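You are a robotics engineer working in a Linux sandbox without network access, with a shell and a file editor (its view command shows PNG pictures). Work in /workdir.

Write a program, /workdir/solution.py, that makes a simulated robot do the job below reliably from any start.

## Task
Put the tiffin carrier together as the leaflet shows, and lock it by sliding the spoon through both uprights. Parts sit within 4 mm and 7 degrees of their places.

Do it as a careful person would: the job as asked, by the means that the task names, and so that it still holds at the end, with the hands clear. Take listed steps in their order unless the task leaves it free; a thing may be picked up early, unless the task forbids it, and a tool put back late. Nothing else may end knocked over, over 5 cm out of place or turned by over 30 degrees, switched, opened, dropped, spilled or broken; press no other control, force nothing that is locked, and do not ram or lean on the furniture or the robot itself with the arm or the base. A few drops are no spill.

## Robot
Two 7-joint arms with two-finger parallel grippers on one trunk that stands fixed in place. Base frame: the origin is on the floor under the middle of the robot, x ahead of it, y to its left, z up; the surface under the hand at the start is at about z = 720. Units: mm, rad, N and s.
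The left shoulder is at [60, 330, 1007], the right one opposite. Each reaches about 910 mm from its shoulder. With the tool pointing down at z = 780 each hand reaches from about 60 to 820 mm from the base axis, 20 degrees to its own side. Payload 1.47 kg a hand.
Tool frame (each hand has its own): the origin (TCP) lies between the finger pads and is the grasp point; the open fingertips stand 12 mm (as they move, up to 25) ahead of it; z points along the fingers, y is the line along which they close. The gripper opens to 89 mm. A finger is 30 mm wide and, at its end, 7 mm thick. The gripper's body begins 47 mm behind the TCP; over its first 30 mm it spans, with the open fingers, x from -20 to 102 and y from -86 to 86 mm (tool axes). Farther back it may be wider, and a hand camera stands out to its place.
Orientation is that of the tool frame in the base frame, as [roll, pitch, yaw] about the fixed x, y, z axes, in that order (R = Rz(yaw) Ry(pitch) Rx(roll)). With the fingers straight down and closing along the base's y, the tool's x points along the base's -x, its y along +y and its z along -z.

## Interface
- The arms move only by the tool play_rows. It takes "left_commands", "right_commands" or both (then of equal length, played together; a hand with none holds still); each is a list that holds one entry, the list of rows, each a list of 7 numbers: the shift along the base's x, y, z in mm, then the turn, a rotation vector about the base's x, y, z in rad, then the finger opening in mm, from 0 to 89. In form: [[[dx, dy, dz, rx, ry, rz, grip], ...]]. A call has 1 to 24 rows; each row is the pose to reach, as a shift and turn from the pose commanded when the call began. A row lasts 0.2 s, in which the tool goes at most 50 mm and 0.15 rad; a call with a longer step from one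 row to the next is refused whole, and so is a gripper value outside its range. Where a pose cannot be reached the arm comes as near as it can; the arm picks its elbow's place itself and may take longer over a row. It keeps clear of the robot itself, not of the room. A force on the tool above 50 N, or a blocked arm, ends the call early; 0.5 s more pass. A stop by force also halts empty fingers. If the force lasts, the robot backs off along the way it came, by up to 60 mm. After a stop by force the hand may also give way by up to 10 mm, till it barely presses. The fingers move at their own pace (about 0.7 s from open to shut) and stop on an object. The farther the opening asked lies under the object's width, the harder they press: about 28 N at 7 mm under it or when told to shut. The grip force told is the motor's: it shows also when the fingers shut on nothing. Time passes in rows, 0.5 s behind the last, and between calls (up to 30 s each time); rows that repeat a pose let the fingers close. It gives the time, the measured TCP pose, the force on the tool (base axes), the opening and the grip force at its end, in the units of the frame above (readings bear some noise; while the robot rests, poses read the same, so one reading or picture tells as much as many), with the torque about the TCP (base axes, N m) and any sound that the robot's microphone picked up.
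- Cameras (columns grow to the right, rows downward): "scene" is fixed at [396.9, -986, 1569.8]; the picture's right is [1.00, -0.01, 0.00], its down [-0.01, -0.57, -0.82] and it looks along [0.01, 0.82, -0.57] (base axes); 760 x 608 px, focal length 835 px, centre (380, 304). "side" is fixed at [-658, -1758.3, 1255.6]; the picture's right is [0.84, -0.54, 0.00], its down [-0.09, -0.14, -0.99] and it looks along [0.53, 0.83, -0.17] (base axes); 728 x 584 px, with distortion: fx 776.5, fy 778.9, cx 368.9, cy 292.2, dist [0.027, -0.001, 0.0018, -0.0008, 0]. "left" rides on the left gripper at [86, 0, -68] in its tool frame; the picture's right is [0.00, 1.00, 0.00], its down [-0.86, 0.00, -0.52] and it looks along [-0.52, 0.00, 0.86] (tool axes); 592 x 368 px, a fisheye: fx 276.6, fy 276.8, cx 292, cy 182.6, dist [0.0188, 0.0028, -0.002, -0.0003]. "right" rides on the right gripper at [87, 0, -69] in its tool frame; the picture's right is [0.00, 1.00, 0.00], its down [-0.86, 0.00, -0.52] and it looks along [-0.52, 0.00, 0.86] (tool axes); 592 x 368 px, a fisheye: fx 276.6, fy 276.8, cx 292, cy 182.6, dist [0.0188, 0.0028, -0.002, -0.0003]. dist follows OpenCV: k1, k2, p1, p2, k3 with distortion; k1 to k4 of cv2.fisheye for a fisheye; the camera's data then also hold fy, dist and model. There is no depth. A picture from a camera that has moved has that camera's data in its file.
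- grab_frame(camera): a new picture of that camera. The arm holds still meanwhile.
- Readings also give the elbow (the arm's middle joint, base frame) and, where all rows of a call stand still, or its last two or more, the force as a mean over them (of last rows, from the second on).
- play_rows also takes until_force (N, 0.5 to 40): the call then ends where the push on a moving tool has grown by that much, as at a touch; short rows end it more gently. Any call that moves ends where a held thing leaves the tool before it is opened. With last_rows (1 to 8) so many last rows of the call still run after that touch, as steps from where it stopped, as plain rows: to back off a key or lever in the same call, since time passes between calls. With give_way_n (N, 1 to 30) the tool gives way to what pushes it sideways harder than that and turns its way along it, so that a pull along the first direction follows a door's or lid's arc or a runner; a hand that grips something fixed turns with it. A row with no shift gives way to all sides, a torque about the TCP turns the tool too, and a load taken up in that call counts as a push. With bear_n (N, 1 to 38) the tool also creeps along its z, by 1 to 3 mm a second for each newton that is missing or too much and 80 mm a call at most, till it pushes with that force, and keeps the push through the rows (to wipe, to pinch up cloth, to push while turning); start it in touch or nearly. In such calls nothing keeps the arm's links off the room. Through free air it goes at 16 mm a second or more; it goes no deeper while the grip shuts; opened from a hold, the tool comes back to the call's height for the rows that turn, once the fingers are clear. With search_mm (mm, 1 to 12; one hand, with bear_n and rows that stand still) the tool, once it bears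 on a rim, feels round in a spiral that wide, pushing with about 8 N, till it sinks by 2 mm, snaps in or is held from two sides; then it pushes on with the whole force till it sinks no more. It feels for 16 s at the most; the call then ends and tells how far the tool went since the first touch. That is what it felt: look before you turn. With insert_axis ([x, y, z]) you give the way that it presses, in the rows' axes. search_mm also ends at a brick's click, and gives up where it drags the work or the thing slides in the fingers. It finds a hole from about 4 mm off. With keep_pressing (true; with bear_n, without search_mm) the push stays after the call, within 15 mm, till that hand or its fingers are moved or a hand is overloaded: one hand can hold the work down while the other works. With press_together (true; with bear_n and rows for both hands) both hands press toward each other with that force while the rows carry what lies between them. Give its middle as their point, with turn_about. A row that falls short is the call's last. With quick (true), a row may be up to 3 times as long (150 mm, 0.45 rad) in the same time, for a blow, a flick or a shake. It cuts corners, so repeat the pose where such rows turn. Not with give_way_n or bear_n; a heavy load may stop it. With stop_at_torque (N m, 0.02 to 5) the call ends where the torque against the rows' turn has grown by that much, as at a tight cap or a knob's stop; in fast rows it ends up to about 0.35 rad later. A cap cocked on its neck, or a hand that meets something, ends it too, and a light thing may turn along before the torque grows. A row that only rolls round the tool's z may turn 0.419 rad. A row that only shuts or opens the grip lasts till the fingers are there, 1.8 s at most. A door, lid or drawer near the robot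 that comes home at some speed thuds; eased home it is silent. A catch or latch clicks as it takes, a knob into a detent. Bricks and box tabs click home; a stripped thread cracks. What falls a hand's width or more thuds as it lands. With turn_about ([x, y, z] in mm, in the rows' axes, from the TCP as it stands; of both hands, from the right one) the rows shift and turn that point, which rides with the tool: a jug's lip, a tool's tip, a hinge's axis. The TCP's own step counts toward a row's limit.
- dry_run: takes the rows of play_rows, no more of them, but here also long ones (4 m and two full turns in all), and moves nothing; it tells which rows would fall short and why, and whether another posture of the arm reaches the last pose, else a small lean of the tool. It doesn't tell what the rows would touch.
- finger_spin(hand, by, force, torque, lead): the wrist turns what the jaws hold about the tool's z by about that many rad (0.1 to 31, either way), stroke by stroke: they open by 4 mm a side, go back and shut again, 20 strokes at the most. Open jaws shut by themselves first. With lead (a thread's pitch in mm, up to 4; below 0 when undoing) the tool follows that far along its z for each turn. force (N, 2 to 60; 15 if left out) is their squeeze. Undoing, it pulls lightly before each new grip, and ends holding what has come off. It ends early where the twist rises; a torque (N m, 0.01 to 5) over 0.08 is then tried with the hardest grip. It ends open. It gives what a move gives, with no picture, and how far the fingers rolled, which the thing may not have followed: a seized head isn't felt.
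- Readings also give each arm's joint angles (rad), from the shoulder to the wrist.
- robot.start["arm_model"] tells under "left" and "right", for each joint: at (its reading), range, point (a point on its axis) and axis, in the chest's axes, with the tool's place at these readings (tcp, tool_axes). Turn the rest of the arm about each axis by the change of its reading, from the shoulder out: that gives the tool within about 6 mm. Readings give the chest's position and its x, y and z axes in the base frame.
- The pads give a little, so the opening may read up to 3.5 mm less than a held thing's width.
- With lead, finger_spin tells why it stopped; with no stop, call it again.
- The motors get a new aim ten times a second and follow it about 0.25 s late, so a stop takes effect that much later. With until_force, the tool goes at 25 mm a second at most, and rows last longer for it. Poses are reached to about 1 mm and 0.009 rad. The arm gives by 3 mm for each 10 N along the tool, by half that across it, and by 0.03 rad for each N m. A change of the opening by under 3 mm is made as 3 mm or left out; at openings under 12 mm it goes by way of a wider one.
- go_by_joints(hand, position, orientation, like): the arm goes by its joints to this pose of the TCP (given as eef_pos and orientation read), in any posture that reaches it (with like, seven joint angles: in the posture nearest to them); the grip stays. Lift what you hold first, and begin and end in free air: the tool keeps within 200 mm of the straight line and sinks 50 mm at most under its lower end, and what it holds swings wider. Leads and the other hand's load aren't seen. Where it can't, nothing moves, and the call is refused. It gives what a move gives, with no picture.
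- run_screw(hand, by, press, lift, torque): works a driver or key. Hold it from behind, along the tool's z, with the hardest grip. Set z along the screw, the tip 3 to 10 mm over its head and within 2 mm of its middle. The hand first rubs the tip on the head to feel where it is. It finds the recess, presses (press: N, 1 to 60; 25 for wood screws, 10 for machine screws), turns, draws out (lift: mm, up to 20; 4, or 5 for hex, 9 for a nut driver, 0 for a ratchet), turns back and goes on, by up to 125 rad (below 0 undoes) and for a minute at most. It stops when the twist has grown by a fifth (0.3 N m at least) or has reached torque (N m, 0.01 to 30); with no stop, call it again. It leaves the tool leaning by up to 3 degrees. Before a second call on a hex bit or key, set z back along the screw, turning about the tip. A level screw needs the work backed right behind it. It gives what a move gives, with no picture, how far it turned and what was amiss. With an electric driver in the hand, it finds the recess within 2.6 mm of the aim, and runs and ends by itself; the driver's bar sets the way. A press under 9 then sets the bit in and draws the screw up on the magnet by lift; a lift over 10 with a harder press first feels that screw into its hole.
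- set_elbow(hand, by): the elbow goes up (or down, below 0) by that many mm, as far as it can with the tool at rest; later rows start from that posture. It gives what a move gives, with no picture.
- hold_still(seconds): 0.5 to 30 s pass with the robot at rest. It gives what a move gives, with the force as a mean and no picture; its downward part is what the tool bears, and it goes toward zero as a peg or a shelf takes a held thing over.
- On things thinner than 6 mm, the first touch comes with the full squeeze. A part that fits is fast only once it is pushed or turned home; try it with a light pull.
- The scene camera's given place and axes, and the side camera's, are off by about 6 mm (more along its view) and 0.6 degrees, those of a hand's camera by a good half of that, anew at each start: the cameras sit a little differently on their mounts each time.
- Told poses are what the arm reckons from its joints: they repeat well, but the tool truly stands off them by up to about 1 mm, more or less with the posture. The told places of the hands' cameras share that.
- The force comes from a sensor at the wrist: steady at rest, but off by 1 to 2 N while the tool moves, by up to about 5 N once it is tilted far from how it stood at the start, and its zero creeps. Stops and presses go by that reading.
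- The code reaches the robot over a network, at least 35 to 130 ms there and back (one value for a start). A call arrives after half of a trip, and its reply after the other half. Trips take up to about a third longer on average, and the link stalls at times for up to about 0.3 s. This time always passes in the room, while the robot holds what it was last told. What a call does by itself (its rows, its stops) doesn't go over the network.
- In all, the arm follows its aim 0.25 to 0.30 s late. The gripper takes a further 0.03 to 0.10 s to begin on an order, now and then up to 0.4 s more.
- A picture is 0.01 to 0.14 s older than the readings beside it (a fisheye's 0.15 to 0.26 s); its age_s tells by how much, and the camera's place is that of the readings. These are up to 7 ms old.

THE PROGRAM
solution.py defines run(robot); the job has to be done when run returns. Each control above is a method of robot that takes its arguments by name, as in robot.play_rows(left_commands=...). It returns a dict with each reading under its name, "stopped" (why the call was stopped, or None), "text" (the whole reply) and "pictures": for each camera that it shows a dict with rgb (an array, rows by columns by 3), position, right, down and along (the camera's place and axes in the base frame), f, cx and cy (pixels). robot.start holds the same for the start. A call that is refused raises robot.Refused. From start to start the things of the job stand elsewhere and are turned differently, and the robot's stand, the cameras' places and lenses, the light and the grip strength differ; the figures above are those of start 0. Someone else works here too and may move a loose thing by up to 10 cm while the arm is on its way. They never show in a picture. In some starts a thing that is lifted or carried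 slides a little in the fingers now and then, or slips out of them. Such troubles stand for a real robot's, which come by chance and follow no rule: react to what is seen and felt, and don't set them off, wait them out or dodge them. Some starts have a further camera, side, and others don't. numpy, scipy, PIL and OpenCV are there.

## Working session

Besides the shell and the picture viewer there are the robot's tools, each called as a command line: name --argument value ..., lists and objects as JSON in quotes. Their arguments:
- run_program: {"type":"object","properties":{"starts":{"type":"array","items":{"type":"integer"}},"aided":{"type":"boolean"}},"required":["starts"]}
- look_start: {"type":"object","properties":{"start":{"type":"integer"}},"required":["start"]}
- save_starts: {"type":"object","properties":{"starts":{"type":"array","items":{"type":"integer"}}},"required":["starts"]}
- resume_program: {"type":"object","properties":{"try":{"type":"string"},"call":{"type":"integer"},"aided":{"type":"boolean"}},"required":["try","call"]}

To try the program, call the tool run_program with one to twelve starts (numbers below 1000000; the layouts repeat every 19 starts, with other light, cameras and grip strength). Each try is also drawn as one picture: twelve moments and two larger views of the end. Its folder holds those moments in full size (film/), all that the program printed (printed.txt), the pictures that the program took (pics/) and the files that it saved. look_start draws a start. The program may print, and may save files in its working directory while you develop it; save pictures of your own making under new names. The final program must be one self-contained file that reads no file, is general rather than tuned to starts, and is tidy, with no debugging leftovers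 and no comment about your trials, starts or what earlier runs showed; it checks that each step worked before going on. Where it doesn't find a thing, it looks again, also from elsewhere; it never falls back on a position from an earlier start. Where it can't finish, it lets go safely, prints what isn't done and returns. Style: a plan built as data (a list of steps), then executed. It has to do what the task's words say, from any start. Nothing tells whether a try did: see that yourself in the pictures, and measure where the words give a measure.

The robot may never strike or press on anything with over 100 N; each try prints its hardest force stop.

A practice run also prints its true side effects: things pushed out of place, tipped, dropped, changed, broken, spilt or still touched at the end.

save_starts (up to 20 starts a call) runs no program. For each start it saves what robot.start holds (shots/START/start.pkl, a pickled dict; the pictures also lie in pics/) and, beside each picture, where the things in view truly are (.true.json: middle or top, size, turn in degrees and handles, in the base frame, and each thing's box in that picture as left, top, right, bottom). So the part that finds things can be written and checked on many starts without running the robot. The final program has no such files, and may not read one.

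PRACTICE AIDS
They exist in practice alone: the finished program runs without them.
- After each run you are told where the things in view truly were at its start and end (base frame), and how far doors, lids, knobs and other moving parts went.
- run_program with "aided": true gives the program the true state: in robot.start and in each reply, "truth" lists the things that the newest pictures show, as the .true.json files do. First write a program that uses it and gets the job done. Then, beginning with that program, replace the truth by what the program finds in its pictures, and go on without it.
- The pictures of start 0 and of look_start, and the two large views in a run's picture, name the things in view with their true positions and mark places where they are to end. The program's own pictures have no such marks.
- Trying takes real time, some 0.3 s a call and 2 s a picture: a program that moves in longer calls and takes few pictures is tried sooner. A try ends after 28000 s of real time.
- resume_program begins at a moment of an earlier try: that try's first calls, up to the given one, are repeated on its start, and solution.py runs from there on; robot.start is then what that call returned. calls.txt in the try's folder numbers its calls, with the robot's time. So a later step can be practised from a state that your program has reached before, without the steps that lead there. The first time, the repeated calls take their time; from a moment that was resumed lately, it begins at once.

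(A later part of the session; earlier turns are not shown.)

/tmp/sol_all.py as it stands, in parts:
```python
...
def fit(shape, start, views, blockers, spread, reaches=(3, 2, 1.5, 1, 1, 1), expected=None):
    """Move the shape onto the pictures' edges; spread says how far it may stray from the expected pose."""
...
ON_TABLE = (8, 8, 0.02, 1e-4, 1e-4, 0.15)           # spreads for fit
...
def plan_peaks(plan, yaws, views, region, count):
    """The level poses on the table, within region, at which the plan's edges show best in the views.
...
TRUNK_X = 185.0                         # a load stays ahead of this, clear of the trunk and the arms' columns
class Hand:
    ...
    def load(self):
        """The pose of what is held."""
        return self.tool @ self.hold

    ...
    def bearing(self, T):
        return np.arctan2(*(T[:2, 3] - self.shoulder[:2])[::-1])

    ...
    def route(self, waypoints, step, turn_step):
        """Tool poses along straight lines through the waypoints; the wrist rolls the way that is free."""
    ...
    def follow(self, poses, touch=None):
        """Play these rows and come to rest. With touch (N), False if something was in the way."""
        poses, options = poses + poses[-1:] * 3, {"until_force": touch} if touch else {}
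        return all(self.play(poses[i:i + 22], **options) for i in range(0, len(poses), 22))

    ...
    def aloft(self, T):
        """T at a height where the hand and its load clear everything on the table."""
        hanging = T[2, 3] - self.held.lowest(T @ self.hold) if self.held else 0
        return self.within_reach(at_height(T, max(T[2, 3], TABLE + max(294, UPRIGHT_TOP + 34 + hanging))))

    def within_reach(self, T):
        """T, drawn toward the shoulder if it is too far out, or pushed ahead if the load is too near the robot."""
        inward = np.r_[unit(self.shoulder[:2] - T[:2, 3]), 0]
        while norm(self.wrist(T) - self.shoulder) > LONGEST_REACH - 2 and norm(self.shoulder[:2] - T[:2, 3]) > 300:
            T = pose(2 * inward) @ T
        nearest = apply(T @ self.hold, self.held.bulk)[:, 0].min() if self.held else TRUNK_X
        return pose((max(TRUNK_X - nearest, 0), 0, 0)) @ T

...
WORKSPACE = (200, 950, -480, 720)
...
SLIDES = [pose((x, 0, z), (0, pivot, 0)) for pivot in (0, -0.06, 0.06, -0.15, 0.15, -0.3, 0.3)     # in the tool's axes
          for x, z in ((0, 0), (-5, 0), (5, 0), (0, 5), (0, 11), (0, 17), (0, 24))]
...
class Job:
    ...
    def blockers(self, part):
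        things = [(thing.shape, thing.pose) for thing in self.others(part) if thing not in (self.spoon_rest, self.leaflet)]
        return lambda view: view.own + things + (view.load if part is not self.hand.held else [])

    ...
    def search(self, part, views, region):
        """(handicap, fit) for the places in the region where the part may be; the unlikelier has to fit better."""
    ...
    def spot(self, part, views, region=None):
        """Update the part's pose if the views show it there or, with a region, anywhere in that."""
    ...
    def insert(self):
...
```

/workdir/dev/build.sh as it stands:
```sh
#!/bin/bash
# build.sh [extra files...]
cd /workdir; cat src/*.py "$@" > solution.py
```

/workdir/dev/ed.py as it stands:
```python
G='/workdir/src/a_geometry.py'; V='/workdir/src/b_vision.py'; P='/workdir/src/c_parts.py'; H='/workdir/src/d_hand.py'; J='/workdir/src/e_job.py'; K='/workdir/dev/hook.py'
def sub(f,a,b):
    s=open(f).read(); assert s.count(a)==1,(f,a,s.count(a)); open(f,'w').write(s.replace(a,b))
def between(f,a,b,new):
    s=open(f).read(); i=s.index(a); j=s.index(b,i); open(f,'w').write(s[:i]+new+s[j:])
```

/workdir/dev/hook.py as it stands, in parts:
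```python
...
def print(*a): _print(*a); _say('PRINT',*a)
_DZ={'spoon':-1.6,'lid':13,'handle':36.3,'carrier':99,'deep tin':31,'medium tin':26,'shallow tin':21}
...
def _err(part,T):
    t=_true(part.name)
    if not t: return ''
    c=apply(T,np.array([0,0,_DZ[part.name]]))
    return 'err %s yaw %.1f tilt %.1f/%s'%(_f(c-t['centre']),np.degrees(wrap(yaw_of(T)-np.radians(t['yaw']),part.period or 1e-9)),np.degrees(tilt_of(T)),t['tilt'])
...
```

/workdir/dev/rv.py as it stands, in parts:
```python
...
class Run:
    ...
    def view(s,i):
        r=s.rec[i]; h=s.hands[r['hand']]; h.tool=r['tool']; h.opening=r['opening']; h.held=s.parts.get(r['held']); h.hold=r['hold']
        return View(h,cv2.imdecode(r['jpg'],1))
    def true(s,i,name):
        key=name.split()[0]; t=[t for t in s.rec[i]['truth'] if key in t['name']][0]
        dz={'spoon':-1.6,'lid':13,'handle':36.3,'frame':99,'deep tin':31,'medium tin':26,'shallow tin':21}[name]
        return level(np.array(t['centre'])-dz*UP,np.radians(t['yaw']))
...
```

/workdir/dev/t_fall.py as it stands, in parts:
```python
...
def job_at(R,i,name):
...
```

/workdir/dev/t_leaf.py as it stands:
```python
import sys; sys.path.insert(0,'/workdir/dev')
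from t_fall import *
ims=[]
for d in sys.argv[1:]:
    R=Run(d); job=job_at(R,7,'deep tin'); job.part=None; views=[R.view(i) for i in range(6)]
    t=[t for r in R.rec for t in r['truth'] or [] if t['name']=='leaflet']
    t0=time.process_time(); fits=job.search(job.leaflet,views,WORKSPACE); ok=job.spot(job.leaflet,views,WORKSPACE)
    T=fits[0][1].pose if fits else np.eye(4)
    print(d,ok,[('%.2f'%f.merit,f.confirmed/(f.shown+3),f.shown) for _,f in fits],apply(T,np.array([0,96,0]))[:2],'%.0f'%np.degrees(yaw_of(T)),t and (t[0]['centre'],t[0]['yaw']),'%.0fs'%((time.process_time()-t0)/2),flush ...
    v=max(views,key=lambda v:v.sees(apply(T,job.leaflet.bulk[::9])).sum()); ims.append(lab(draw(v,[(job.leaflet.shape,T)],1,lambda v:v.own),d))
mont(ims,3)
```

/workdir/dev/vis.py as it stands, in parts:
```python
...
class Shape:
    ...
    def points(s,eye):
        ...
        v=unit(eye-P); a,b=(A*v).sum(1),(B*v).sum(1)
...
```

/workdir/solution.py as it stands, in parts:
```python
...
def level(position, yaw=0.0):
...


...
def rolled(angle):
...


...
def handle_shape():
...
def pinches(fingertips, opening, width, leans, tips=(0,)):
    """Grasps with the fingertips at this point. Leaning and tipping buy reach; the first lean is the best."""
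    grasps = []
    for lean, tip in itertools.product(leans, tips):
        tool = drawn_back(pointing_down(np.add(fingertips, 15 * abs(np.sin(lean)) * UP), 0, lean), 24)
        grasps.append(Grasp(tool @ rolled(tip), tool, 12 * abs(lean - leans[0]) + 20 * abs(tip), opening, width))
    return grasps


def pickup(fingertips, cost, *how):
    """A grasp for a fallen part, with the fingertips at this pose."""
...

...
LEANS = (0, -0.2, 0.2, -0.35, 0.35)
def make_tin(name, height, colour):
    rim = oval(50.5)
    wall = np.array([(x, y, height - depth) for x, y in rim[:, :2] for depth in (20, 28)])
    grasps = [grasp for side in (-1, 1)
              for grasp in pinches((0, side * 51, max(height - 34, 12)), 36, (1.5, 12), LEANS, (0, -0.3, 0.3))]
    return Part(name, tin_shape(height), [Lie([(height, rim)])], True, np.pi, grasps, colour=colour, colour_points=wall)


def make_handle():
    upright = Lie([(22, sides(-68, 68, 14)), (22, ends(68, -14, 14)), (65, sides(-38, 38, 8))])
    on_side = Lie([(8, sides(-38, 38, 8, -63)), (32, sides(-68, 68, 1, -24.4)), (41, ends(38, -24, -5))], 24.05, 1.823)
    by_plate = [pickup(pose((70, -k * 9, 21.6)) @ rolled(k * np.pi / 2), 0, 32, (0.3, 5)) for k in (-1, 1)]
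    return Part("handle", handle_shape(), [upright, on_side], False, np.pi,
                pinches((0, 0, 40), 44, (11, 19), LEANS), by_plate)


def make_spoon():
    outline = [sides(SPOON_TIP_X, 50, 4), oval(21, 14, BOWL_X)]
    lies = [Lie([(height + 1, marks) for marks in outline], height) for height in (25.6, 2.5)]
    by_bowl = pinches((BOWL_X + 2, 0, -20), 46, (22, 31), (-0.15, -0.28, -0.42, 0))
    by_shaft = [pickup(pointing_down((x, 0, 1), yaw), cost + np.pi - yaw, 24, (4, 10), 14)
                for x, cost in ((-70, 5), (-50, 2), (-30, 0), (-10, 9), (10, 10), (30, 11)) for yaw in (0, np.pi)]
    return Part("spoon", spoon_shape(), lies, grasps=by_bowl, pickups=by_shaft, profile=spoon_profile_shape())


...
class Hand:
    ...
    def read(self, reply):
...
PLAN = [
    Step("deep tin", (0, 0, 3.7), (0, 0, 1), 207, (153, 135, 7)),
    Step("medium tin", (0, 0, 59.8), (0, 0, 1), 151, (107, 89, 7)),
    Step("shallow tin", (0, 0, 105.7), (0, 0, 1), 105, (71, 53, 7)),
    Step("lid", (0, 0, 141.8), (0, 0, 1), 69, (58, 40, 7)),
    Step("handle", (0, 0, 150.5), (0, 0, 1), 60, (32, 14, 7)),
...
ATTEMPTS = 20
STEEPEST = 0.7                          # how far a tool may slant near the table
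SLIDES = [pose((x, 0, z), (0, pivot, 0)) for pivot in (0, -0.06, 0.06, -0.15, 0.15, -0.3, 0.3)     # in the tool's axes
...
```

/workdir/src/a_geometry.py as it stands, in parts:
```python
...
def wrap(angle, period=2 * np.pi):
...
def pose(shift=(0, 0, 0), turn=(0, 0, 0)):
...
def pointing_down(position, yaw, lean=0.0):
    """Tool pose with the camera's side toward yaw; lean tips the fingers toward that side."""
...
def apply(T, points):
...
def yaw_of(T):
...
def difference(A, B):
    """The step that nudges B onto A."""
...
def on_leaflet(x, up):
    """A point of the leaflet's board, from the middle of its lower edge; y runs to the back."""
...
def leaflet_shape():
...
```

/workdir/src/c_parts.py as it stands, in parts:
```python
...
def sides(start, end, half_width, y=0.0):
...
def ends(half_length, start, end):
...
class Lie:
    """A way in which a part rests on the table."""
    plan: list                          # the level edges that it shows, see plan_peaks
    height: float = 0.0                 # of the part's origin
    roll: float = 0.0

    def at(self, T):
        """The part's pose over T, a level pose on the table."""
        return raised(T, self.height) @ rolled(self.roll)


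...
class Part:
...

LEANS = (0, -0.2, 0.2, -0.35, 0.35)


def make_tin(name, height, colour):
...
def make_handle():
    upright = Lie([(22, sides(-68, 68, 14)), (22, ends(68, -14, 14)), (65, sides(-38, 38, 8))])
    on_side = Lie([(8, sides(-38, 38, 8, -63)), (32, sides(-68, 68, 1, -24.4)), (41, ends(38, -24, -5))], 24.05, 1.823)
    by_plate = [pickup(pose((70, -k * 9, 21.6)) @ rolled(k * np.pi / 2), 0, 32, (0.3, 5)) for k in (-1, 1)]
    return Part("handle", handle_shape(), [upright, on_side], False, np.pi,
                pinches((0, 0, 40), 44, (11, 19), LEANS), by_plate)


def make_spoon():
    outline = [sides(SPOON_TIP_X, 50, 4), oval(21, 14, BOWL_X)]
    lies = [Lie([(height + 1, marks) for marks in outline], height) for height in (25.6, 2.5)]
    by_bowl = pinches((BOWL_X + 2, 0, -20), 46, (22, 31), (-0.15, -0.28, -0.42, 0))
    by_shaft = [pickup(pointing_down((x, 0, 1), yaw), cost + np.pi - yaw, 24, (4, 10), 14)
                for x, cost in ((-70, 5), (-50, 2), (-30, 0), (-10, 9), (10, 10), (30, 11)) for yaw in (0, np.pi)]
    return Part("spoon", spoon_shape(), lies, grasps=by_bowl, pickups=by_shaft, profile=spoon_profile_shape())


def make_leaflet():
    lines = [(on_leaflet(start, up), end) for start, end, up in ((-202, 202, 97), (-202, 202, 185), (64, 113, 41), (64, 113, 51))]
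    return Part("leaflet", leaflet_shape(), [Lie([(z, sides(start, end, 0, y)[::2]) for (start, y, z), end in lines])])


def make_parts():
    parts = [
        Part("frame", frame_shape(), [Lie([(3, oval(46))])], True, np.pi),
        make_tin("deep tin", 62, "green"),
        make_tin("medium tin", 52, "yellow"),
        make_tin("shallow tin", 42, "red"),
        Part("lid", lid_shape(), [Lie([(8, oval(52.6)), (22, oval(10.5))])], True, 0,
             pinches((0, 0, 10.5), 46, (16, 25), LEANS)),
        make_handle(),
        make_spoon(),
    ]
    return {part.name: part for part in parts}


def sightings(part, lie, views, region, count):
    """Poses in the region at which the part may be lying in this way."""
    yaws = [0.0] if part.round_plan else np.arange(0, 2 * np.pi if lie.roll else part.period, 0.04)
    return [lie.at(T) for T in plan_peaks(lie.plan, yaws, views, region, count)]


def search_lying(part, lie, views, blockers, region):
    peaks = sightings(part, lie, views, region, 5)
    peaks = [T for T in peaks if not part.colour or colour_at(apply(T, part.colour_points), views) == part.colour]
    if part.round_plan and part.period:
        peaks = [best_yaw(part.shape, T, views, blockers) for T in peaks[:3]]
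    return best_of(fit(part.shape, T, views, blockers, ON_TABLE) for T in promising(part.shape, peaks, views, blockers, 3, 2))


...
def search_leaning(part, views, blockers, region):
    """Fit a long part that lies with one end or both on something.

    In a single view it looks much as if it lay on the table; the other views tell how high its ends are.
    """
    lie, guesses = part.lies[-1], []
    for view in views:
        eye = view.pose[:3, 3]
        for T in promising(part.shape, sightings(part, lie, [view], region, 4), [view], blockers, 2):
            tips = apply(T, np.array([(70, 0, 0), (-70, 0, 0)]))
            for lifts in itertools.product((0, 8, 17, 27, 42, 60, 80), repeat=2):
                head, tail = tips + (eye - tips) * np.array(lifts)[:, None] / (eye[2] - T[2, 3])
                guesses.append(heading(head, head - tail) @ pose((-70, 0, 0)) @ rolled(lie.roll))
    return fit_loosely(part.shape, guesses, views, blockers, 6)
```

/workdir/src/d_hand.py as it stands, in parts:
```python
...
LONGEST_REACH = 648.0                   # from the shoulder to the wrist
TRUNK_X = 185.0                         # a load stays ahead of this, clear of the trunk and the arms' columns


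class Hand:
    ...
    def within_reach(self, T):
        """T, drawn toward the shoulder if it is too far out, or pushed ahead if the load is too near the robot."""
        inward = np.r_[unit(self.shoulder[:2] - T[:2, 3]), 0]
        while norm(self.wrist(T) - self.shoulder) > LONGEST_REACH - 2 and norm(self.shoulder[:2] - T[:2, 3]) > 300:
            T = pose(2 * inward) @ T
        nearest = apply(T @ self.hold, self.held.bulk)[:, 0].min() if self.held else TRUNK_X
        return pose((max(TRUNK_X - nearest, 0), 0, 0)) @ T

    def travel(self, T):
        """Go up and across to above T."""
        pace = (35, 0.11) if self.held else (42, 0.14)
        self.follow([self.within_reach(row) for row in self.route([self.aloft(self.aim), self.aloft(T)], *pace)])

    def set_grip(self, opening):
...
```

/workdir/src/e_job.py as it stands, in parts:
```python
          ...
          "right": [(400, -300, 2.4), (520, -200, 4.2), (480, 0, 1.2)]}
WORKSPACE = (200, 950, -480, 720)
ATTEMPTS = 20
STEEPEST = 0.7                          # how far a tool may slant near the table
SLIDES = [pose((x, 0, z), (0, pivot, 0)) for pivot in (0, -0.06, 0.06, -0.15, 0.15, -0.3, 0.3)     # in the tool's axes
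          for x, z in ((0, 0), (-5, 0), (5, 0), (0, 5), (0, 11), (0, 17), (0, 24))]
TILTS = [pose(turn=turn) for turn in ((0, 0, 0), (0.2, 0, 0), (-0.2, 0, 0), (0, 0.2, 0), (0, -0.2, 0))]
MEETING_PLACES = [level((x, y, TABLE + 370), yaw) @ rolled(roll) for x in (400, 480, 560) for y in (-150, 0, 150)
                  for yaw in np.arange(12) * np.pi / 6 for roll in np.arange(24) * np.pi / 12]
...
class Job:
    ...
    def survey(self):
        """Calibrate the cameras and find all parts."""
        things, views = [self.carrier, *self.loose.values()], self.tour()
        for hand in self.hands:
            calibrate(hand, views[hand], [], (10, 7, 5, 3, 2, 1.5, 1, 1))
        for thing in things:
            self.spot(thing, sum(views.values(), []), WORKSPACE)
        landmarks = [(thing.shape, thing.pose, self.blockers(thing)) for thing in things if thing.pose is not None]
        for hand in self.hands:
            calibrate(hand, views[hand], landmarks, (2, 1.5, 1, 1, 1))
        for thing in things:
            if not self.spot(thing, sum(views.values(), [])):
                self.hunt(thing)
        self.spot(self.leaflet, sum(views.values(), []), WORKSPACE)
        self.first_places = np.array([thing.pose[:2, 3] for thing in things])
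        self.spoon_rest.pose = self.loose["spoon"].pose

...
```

```bash
cd /workdir && cat > dev/t_leaf2.py <<'E'
import sys; sys.path.insert(0,'/workdir/dev')
from t_fall import *
for d in sys.argv[1:]:
    R=Run(d); job=job_at(R,7,'deep tin'); job.part=None; views=[R.view(i) for i in range(6)]
    t=[t for r in R.rec for t in r['truth'] or [] if t['name']=='leaflet']
    L=job.leaflet; t0=time.process_time()
    peaks=plan_peaks(L.lies[0].plan,np.arange(-0.3,0.3,0.02)-np.pi/2,views,(520,900,-400,300),6)
    tc=np.array(t[0]['centre'][:2]) if t else np.zeros(2)
    print(d,t and (t[0]['centre'],t[0]['yaw']))
    bl=job.blockers(L)
    for T in peaks:
        f=fit(L.shape,T,views,bl,ON_TABLE)
        print('    ',apply(T,np.array([0,96,0]))[:2]-tc,'%.0f'%np.degrees(yaw_of(T)),'%.2f'%f.merit,f.shown,apply(f.pose,np.array([0,96,0]))[:2]-tc)
    print('  %.0fs'%(time.process_time()-t0),flush=True)
E
(python dev/t_leaf2.py 014_start10{0,1,2,3,4,5} > /tmp/l1.txt 2>&1 &); python dev/t_leaf2.py 014_start10{6,7,8,9} 014_start11{0,1} > /tmp/l2.txt 2>&1; sleep 5; cat /tmp/l1.txt /tmp/l2.txt
```

```text
Traceback (most recent call last):
  File "/workdir/dev/t_leaf2.py", line 2, in <module>
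    from t_fall import *
  File "/workdir/dev/t_fall.py", line 3, in <module>
    from rv import *
  File "/workdir/dev/rv.py", line 2, in <module>
    from off import *
  File "/workdir/dev/off.py", line 8, in <module>
    np.set_printoptions(precision=2,suppress=True,linewidth=160)
    ^^
NameError: name 'np' is not defined
014_start106 ([840.0, -74.0, 853.0], -92.0)
     [ 0.98 -0.92] -91 0.69 [129.02 147.65] [-1.17  0.32]
     [ 0.98 15.08] -91 0.51 [129.23 145.29] [-1.14  8.66]
     [  0.92 -18.84] -92 0.48 [123.75 148.16] [ -1.56 -11.13]
     [  0.92 -34.84] -92 0.47 [117.77 150.29] [ -2.01 -34.19]
     [ 2.92 29.16] -92 0.43 [133.56 129.7 ] [-0.3  33.88]
     [ -1.02 -60.92] -91 0.48 [107.38 150.18] [ -2.73 -63.48]
  7s
014_start107 ([715.0, -271.0, 853.0], -84.0)
     [ 1.52 -2.42] -84 0.66 [133.95 248.26] [ 1.35 -1.31]
     [-0.48 15.58] -84 0.43 [134.77 249.86] [0.32 9.77]
     [  3.52 -20.42] -84 0.40 [132.23 239.64] [  3.05 -18.13]
     [  5.52 -38.42] -84 0.43 [125.95 225.18] [  5.14 -38.37]
     [-2.48 33.58] -84 0.41 [143.84 261.53] [-2.12 34.41]
     [-18.69 199.49] -83 0.31 [170.05 286.8 ] [-18.86 199.7 ]
  8s
014_start108 ([806.0, -129.0, 853.0], -98.0)
     [ 2.06 -1.4 ] -98 0.60 [124.12 177.51] [-0.35  0.66]
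     [  0.06 -17.4 ] -98 0.42 [120.67 175.05] [ -1.67 -10.88]
     [ 4.06 14.6 ] -98 0.42 [126.43 174.5 ] [ 1.22 10.76]
     [ -2.23 -35.29] -99 0.42 [118.29 190.48] [ -4.36 -34.34]
     [ 6.06 30.6 ] -98 0.44 [130.36 169.18] [ 4.65 35.13]
     [ -7.69 -55.49] -97 0.38 [125.02 191.67] [ -8.64 -57.07]
  7s
014_start109 ([805.0, -141.0, 853.0], -94.0)
     [1.69 0.33] -95 0.66 [118.64 173.92] [-0.46  2.13]
     [ 1.69 16.33] -95 0.48 [122.89 172.76] [-0.07 13.15]
     [ -0.31 -17.67] -95 0.42 [124.44 183.66] [ -2.12 -16.62]
     [ -4.08 -29.84] -92 0.45 [124.1  186.43] [ -4.06 -32.35]
     [-0.08 36.16] -92 0.45 [128.89 174.07] [ 0.58 38.04]
     [ -6.08 -65.84] -92 0.42 [124.52 193.98] [ -6.01 -63.35]
  6s
014_start110 ([741.0, -165.0, 853.0], -83.0)
     [ 3.31 -4.51] -83 0.68 [146.41 256.64] [ 1.71 -0.69]
     [ 1.31 11.49] -83 0.49 [147.77 255.59] [0.35 7.3 ]
     [  5.31 -20.51] -83 0.40 [143.56 252.32] [  3.59 -17.34]
     [  7.31 -38.51] -83 0.43 [141.63 246.12] [  5.96 -37.19]
     [-4.94 29.4 ] -82 0.44 [156.81 254.35] [-4.9  34.51]
     [-20.94 181.4 ] -82 0.23 [169.57 258.31] [-21.18 181.28]
  6s
014_start111 ([708.0, -286.0, 853.0], -85.0)
     [ 0.69 -3.33] -85 0.67 [129.19 237.21] [ 0.54 -0.86]
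     [-1.48 16.58] -84 0.46 [129.56 241.17] [-1.58  9.49]
     [  2.69 -19.33] -85 0.47 [127.2  227.99] [  1.46 -11.42]
     [-1.31 30.67] -85 0.41 [134.   250.52] [-2.01 34.31]
     [  2.52 -33.42] -84 0.46 [121.96 212.19] [  2.3  -35.67]
     [-13.31 202.67] -85 0.28 [173.22 279.94] [-14.39 201.9 ]
  7s
```

```bash
cd /workdir && python dev/t_leaf2.py 014_start10{0,1,2,3,4,5} 2>&1 | awk '/014_/{print;n=0;next}{if(n++<2)print}'
```

```text
014_start100 ([741.0, -127.0, 853.0], -91.0)
     [ 1.98 -1.92] -91 0.66 [150.5  226.28] [ 0.47 -0.92]
     [ 1.98 14.08] -91 0.50 [151.26 232.54] [0.61 9.19]
014_start101 ([938.0, -197.0, 853.0], -98.0)
     [ 3.77 -5.29] -99 0.62 [ 83.73 111.06] [ 1.41 -2.05]
     [ 6.06 12.6 ] -98 0.59 [ 83.61 109.66] [1.51 1.54]
014_start102 ([763.0, -27.0, 853.0], -89.0)
     [1.98 1.92] -89 0.62 [157.39 202.19] [-0.04  0.49]
     [-0.08 19.84] -88 0.39 [158.16 210.11] [-0.67 13.81]
014_start103 ([756.0, 18.0, 853.0], -84.0)
     [ 2.52 -3.42] -84 0.61 [161.39 207.87] [ 0.2  -0.17]
     [ 0.52 12.58] -84 0.45 [161.99 208.53] [-0.78  7.56]
014_start104 ([857.0, -99.0, 853.0], -97.0)
     [1.52 0.42] -96 0.69 [115.72 137.52] [ 0.58 -0.36]
     [ 1.69 18.33] -95 0.47 [116.77 136.3 ] [ 1.62 10.83]
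014_start105 ([811.0, -75.0, 853.0], -81.0)
     [ 2.77 -0.71] -81 0.56 [133.2  172.51] [0.52 1.47]
     [-1.55 17.19] -80 0.42 [134.45 174.18] [-1.22  9.8 ]
```

```bash
cd /workdir && PYTHONPATH=dev:$PYTHONPATH python - <<'E'
from ed import *
sub(P,'''    plan: list                          # the level edges that it shows, see plan_peaks
''','''    plan: list                          # the level edges that it shows, see plan_peaks
    yaws: tuple = (0.0,)                # at which that plan is tried
''')
sub(P,'''LEANS = (0, -0.2, 0.2, -0.35, 0.35)
''','''LEANS = (0, -0.2, 0.2, -0.35, 0.35)
HALF_TURN, FULL_TURN = np.arange(0, np.pi, 0.04), np.arange(0, 2 * np.pi, 0.04)
''')
sub(P,'(65, sides(-38, 38, 8))])','(65, sides(-38, 38, 8))], HALF_TURN)')
sub(P,'(41, ends(38, -24, -5))], 24.05, 1.823)','(41, ends(38, -24, -5))],\n                  FULL_TURN, 24.05, 1.823)')
sub(P,'for marks in outline], height)','for marks in outline], FULL_TURN, height)')
between(P,'def make_leaflet','def make_parts','''def make_leaflet():
    """It faces the robot."""
    lines = [(on_leaflet(start, up), end)
             for start, end, up in ((-202, 202, 97), (-202, 202, 185), (64, 113, 41), (64, 113, 51))]
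    plan = [(z, sides(start, end, 0, y)[::2]) for (start, y, z), end in lines]
    return Part("leaflet", leaflet_shape(), [Lie(plan, np.arange(-0.4, 0.4, 0.02) - np.pi / 2)])


''')
between(P,'    yaws = [0.0] if part.round_plan','\n\n\ndef search_lying','    return [lie.at(T) for T in plan_peaks(lie.plan, yaws, views, region, count)]'.replace('lie.plan, yaws','lie.plan, lie.yaws'))
sub(P,'''def sightings(part, lie, views, region, count):
    """Poses in the region at which the part may be lying in this way."""''','''def sightings(lie, views, region, count):
    """Poses in the region at which a part may be lying in this way."""''')
sub(P,'peaks = sightings(part, lie, views, region, 5)','peaks = sightings(lie, views, region, 5)')
sub(P,'sightings(part, lie, [view], region, 4)','sightings(lie, [view], region, 4)')
sub(J,'WORKSPACE = (200, 950, -480, 720)','WORKSPACE, BACKGROUND = (200, 950, -480, 720), (520, 950, -480, 480)        # x0, x1, y0, y1')
sub(J,'self.spot(self.leaflet, sum(views.values(), []), WORKSPACE)','self.spot(self.leaflet, sum(views.values(), []), BACKGROUND)')
sub(K,"_DZ={","_DZ={'leaflet':133,")
sub(K,"c=apply(T,np.array([0,0,_DZ[part.name]]))","c=apply(T,np.array([0,96*(part.name=='leaflet'),_DZ[part.name]]))")
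sub('dev/t_leaf.py','fits=job.search(job.leaflet,views,WORKSPACE); ok=job.spot(job.leaflet,views,WORKSPACE)','fits=job.search(job.leaflet,views,BACKGROUND); ok=job.spot(job.leaflet,views,BACKGROUND)')
import json,glob
for n in range(19):
    f=glob.glob(f'shots/{n}/pics/*scene*.true.json')+glob.glob(f'shots/{n}/*scene*.true.json')
    t=json.load(open(f[0]))
    t=t if isinstance(t,list) else t.get('things',t)
    print(n,[(x['name'].replace('tiffin ',''),[round(v) for v in x['centre'][:2]],round(x['yaw'])) for x in t if x['centre'][0]<380])
E
python dev/t_leaf.py 014_start10{1,3,5} 2>&1 | tail
```

```text
0 [('deep tin', [358, 401], 11), ('medium tin', [348, -194], -172)]
1 []
2 [('frame', [332, 53], -74), ('deep tin', [352, 224], 155), ('shallow tin', [354, 486], -124), ('lid', [317, -100], -82)]
3 [('frame', [338, 224], -27), ('deep tin', [344, 503], -82)]
4 [('deep tin', [316, 201], -177), ('lid', [326, -173], -81)]
5 [('frame', [348, 124], -128), ('deep tin', [290, 327], 85), ('medium tin', [374, -263], 125), ('lid', [289, -43], -93)]
6 []
7 [('deep tin', [329, 430], -73), ('lid', [345, -50], -65)]
8 [('frame', [282, 151], -178), ('deep tin', [274, 359], 74), ('medium tin', [333, -172], 148), ('shallow tin', [319, 579], 124)]
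9 []
10 []
11 []
12 [('lid', [369, -66], 123)]
13 [('medium tin', [330, -250], -80), ('lid', [349, -88], 112)]
14 [('frame', [372, 110], 30), ('deep tin', [324, 428], -85)]
15 [('frame', [304, 20], 55), ('deep tin', [310, 226], -17), ('lid', [357, -195], 8)]
16 [('medium tin', [358, -387], 174), ('lid', [349, -157], 29)]
17 [('frame', [352, 105], 40), ('deep tin', [312, 280], -37), ('medium tin', [302, -190], 168), ('lid', [356, -47], -93)]
18 [('lid', [338, -128], -128)]
014_start101 True [('0.62', array([0.72, 0.53]), array([ 83.73, 111.06]))] [ 939.41 -199.05] -98 ([938.0, -197.0, 853.0], -98.0) 6s
014_start103 True [('0.61', array([0.76, 0.51]), array([161.39, 207.87]))] [756.2   17.83] -84 ([756.0, 18.0, 853.0], -84.0) 7s
014_start105 True [('0.56', array([0.8 , 0.43]), array([133.2 , 172.51]))] [811.52 -73.53] -81 ([811.0, -75.0, 853.0], -81.0) 8s
```

```bash
cd /workdir && PYTHONPATH=dev:$PYTHONPATH python - <<'E'
from ed import *
sub(H,'''TRUNK_X = 185.0                         # a load stays ahead of this, clear of the trunk and the arms' columns

''','''

def robot_front(points):
    """The x ahead of which these points of a load are clear of the trunk and, higher up, of the upper arms."""
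    return 185 + np.interp(np.abs(points[:, 1]), (170, 260), (0, 70)) * np.interp(points[:, 2], (870, 940), (0, 1))

''')
sub(H,'''        nearest = apply(T @ self.hold, self.held.bulk)[:, 0].min() if self.held else TRUNK_X
        return pose((max(TRUNK_X - nearest, 0), 0, 0)) @ T
''','''        load = apply(T @ self.hold, self.held.bulk) if self.held else np.zeros((0, 3))
        return pose(((robot_front(load) - load[:, 0]).max(initial=0), 0, 0)) @ T
''')
sub(H,'''        self.follow([self.within_reach(row) for row in self.route([self.aloft(self.aim), self.aloft(T)], *pace)])
''','''        rows = [self.within_reach(row) for row in self.route([self.aloft(self.aim), self.aloft(T)], *pace)]
        self.follow(self.route(rows, 48, 0.145))
''')
between(J,'SLIDES = [','TILTS =','''SLIDES = [pose((x, 0, z), (0, pivot, 0)) for pivot in (0, -0.06, 0.06, -0.15, 0.15, -0.3, 0.3)     # in the tool's axes
          for x, z in ((0, 0), (-5, 0), (5, 0), (0, 5), (0, 11), (0, 17), (0, 24))]
SLIDES += [pose(turn=(0, pivot, twist)) for pivot in (0, -0.08, 0.08) for twist in (-0.2, -0.1, 0.1, 0.2)]
''')
E
cat > /tmp/t_route.py <<'E'
import sys; sys.path.insert(0,'/workdir/dev')
from rv import *
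R=Run('014_start103'); rng=np.random.default_rng(0); p=R.parts['spoon']
extra=0;n=0;worst=0
for k in range(400):
    h=R.hands[['left','right'][k%2]]; h.held=p if k%4<2 else None; h.hold=inv(p.grasps[0].carrying)
    def rnd(): return pointing_down((rng.uniform(250,700),h.side*rng.uniform(-200,500),rng.uniform(760,1050)),rng.uniform(-3.2,3.2),rng.uniform(-.3,.3))
    h.aim=rnd(); T=rnd(); h.roll=wrap(yaw_of(h.aim)-h.bearing(h.aim))
    pace=(35,0.11) if h.held else (42,0.14)
    rows=[h.within_reach(r) for r in h.route([h.aloft(h.aim),h.aloft(T)],*pace)]
    r2=h.route(rows,48,0.145); n+=len(rows); extra+=len(r2)-len(rows)
    st=np.array([[norm(difference(a,b)[:3]),norm(difference(a,b)[3:])] for a,b in zip([h.aim]+r2,r2)]).max(0)
    if len(r2)-len(rows)>4 or st[0]>50 or st[1]>0.15: print(k,len(rows),len(r2),st)
    assert norm(difference(r2[-1],rows[-1]))<1e-6
print(n,extra)
E
python /tmp/t_route.py
```

```text
9643 31
```

```bash
cd /workdir && PYTHONPATH=dev:$PYTHONPATH python - <<'E'
from ed import *
between(P,'    by_plate = [','def make_spoon','''    by_plate = [pickup(pose((70, -k * 9, 21.6)) @ rolled(k * np.pi / 2), 0, 32, (0.3, 5)) for k in (-1, 1)]
    by_foot = [pickup(level((38, -k * 9, -1)) @ rolled(k * np.pi / 2) @ level((0, 0, 0), -k * np.pi / 2), 1, 32, (0.3, 5))
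               for k in (-1, 1)]
    return Part("handle", handle_shape(), [upright, on_side], False, np.pi,
                pinches((0, 0, 40), 44, (11, 19), LEANS), by_plate + by_foot)


''')
sub(P,'20 * abs(tip)','70 * tip ** 2')
between(P,'    grasps = [grasp for side in (-1, 1)','    return Part(name, tin_shape','''    grasps = []
    for y in (-51, 51):
        grasps += pinches((0, y, max(height - 34, 12)), 36, (1.5, 12), LEANS, (0, -0.3, 0.3))
        grasps += pinches((0, y, height - 21), 36, (1.5, 12), LEANS[:1], (-0.55, 0.55, -0.75, 0.75))
''')
sub(J,'STEEPEST = 0.7 ','STEEPEST = 0.8 ')
E
cat > dev/drop_foot.py <<'E'

_DROPS={'handle':2}
del PLAN[1:]
_mk=make_handle
def make_handle():
    p=_mk(); p.pickups=p.pickups[2:]; return p
E
dev/build.sh dev/hook.py dev/drop.py dev/drop_foot.py && python -c "import ast;ast.parse(open('solution.py').read())"; tail -5 runs/014_start101/log.txt; grep -n "shallow" runs/014_start101/log.txt | head -20
```

```text
198 356s home shallow tin False [-105.71 418.15 1.18] TRULY [320.1 271.1 0.0] yaw -67 tilt 0
198 356s choose_grasp raised []
198 356s PRINT Setback: the shallow tin cannot be reached.
198 356s PRINT Stopping: the shallow tin would not go home. Not done: shallow tin, lid, handle, spoon.
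201 364s cpu 64
4:18 45s spot shallow tin [0, 1, 2, 3, 4, 5] True 1:0.52[0.56 0.46]292 last 0.52[0.56 0.46]292 [875.8 176.4 720.0] 71.9 err [-2.2 -0.6 -0.0] yaw -0.1 tilt 0.0/0
11:18 45s spot shallow tin [0, 1, 2, 3, 4, 5] True  last 0.61[0.65 0.55]291 [877.0 176.5 720.0] 71.4 err [-1.0 -0.5 -0.0] yaw -0.6 tilt 0.0/0
83:96 237s ######## STEP shallow tin
84:97 243s    TRUE shallow tin at [878.0 177.0 741.0 -108.0 0.0] [720.0, 762.0] tool [300 -520 1060] w 36.1
85:98 243s === grasp shallow tin left [0.0 51.0 36.0] [0.00 -0.30 -0.96] [1.00 0.00 0.00] twin 0
86:102 260s    TRUE shallow tin at [959.0 205.0 741.0 -110.0 0.0] [720.0, 762.0] tool [828 192 821] w 36.1
87:103 260s spot shallow tin [28] True 1:0.74[0.78 0.68]225 0:0.09[0.08 0.08]224 last 0.09[0.08 0.08]224 [958.8 204.1 720.0] 70.1 err [-0.2 -0.9 0.0] yaw 0.1 tilt 0.0/0
88:103 260s PRINT Setback: the shallow tin has moved.
89:108 266s spot shallow tin [29, 30] True  last 0.69[0.76 0.62]271 [958.8 205.2 720.0] 70.5 err [-0.2 0.2 0.0] yaw 0.5 tilt 0.0/0
90:108 266s home shallow tin False [-105.71 417.78 1.18] TRULY [320.1 271.1 0.0] yaw -67 tilt 0
92:108 266s PRINT Setback: the shallow tin cannot be reached.
93:113 272s spot shallow tin [31, 32] True  last 0.70[0.77 0.63]271 [958.9 205.1 720.0] 70.6 err [-0.1 0.1 0.0] yaw 0.6 tilt 0.0/0
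94:113 272s home shallow tin False [-105.71 417.87 1.17] TRULY [320.1 271.1 0.0] yaw -67 tilt 0
96:113 272s PRINT Setback: the shallow tin cannot be reached.
97:118 276s spot shallow tin [33, 34] True  last 0.71[0.77 0.64]271 [959.1 205.0 720.0] 70.7 err [0.1 0.0 0.0] yaw 0.7 tilt 0.0/0
98:118 276s home shallow tin False [-105.71 418.12 1.17] TRULY [320.1 271.1 0.0] yaw -67 tilt 0
100:118 276s PRINT Setback: the shallow tin cannot be reached.
101:123 282s spot shallow tin [35, 36] True  last 0.70[0.76 0.63]271 [959.1 205.0 720.0] 70.7 err [0.1 0.0 0.0] yaw 0.7 tilt 0.0/0
102:123 282s home shallow tin False [-105.71 418.12 1.17] TRULY [320.1 271.1 0.0] yaw -67 tilt 0
104:123 282s PRINT Setback: the shallow tin cannot be reached.
```

run_program --starts '[111,17,18,5]' --aided true

```text
start 111: the program ran to its end; ended at 1073 s after 305 calls; force stops 0; side effects: none; picture: runs/015_start111/film.png
truly, at the start (base frame, mm): tiffin frame middle [415.0, 8.0, 819.0], turned -46.0 degrees; deep tiffin tin middle [404.0, 191.0, 751.0], turned -106.0 degrees; medium tiffin tin middle [358.0, -387.0, 746.0], turned 174.0 degrees; shallow tiffin tin middle [386.0, 443.0, 741.0], turned 73.0 degrees; tiffin lid middle [349.0, -157.0, 733.0], turned 29.0 degrees; tiffin handle middle [504.0, -159.0, 756.0], turned 0.0 degrees; tiffin spoon middle [530.0, 201.0, 744.0], turned -90.0 degrees; leaflet middle [708.0, -286.0, 853.0], turned -85.0 degrees
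truly, at the end (base frame, mm): tiffin frame middle [415.0, 8.0, 819.0], turned -46.0 degrees; deep tiffin tin middle [404.0, 191.0, 751.0], turned -106.0 degrees; medium tiffin tin middle [358.0, -387.0, 746.0], turned 174.0 degrees; shallow tiffin tin middle [386.0, 443.0, 741.0], turned 73.0 degrees; tiffin lid middle [349.0, -157.0, 733.0], turned 29.0 degrees; tiffin handle middle [582.0, -73.0, 735.0], turned 61.0 degrees; tiffin spoon middle [530.0, 201.0, 744.0], turned -90.0 degrees
Setback: dropped on purpose.
Setback: the handle cannot be reached.
Setback: the handle cannot be reached.
Setback: the handle cannot be reached.
Setback: the handle cannot be reached.
Setback: the handle cannot be reached.
Setback: the handle cannot be reached.
Setback: the handle cannot be reached.
Setback: the handle cannot be reached.
Setback: the handle cannot be reached.
Setback: the handle cannot be reached.
Setback: the handle cannot be reached.
Setback: the handle cannot be reached.
Setback: the handle cannot be reached.
Setback: the handle cannot be reached.
Setback: the handle cannot be reached.
Setback: the handle cannot be reached.
Setback: the handle cannot be reached.
Setback: the handle cannot be reached.
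Setback: the handle cannot be reached.
STUCK the handle would not go home
The handle is in place.

start 17: the program ran to its end; ended at 1031 s after 322 calls; force stops 0; side effects: none; picture: runs/015_start17/film.png
truly, at the start (base frame, mm): tiffin frame middle [352.0, 105.0, 819.0], turned 40.0 degrees; deep tiffin tin middle [312.0, 280.0, 751.0], turned -37.0 degrees; medium tiffin tin middle [302.0, -190.0, 746.0], turned 168.0 degrees; shallow tiffin tin middle [482.0, 478.0, 741.0], turned -177.0 degrees; tiffin lid middle [356.0, -47.0, 733.0], turned -93.0 degrees; tiffin handle middle [496.0, 68.0, 756.0], turned -66.0 degrees; tiffin spoon middle [530.0, 301.0, 744.0], turned -90.0 degrees; leaflet middle [706.0, -199.0, 853.0], turned -88.0 degrees
truly, at the end (base frame, mm): tiffin frame middle [352.0, 105.0, 819.0], turned 40.0 degrees; deep tiffin tin middle [312.0, 280.0, 751.0], turned -37.0 degrees; medium tiffin tin middle [302.0, -190.0, 746.0], turned 168.0 degrees; shallow tiffin tin middle [482.0, 478.0, 741.0], turned -177.0 degrees; tiffin lid middle [356.0, -47.0, 733.0], turned -93.0 degrees; tiffin handle middle [602.0, 32.0, 735.0], turned -138.0 degrees; tiffin spoon middle [530.0, 301.0, 744.0], turned -90.0 degrees
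Setback: dropped on purpose.
Setback: the handle cannot be reached.
Setback: the handle cannot be reached.
Setback: the handle cannot be reached.
Setback: the handle cannot be reached.
Setback: the handle cannot be reached.
Setback: the handle cannot be reached.
Setback: the handle cannot be reached.
Setback: the handle cannot be reached.
Setback: the handle cannot be reached.
Setback: the handle cannot be reached.
Setback: the handle cannot be reached.
Setback: the handle cannot be reached.
Setback: the handle cannot be reached.
Setback: the handle cannot be reached.
Setback: the handle cannot be reached.
Setback: the handle cannot be reached.
Setback: the handle cannot be reached.
Setback: the handle cannot be reached.
Setback: the handle cannot be reached.
STUCK the handle would not go home
The handle is in place.

start 18: the program ran to its end; ended at 346 s after 123 calls; force stops 0; side effects: none; picture: runs/015_start18/film.png
truly, at the start (base frame, mm): tiffin frame middle [486.0, 43.0, 819.0], turned -8.0 degrees; deep tiffin tin middle [451.0, 249.0, 751.0], turned 116.0 degrees; medium tiffin tin middle [460.0, -373.0, 746.0], turned -7.0 degrees; shallow tiffin tin middle [502.0, 448.0, 741.0], turned -44.0 degrees; tiffin lid middle [338.0, -128.0, 733.0], turned -128.0 degrees; tiffin handle middle [488.0, -146.0, 756.0], turned -129.0 degrees; tiffin spoon middle [580.0, 251.0, 744.0], turned -90.0 degrees
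truly, at the end (base frame, mm): tiffin frame middle [486.0, 43.0, 819.0], turned -8.0 degrees; deep tiffin tin middle [451.0, 249.0, 751.0], turned 116.0 degrees; medium tiffin tin middle [460.0, -373.0, 746.0], turned -7.0 degrees; shallow tiffin tin middle [502.0, 448.0, 741.0], turned -44.0 degrees; tiffin lid middle [338.0, -129.0, 733.0], turned -128.0 degrees; tiffin handle middle [480.0, -103.0, 756.0], turned 180.0 degrees; tiffin spoon middle [580.0, 251.0, 744.0], turned -90.0 degrees
Setback: dropped on purpose.
Setback: dropped on purpose.
The handle is in place.

start 5: the program ran to its end; ended at 397 s after 141 calls; force stops 0; side effects: tiffin handle was dropped, not set down; picture: runs/015_start5/film.png
truly, at the start (base frame, mm): tiffin frame middle [348.0, 124.0, 819.0], turned -128.0 degrees; deep tiffin tin middle [290.0, 327.0, 751.0], turned 85.0 degrees; medium tiffin tin middle [374.0, -263.0, 746.0], turned 125.0 degrees; shallow tiffin tin middle [442.0, 461.0, 741.0], turned -12.0 degrees; tiffin lid middle [289.0, -43.0, 733.0], turned -93.0 degrees; tiffin handle middle [535.0, -22.0, 756.0], turned -1.0 degrees; tiffin spoon middle [530.0, 251.0, 744.0], turned -90.0 degrees
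truly, at the end (base frame, mm): tiffin frame middle [348.0, 124.0, 819.0], turned -128.0 degrees; deep tiffin tin middle [290.0, 327.0, 751.0], turned 85.0 degrees; medium tiffin tin middle [374.0, -263.0, 746.0], turned 125.0 degrees; shallow tiffin tin middle [442.0, 461.0, 741.0], turned -12.0 degrees; tiffin lid middle [289.0, -43.0, 733.0], turned -93.0 degrees; tiffin handle middle [441.0, 19.0, 756.0], turned 0.0 degrees; tiffin spoon middle [530.0, 251.0, 744.0], turned -90.0 degrees
Setback: dropped on purpose.
Setback: dropped on purpose.
The handle is in place.
```

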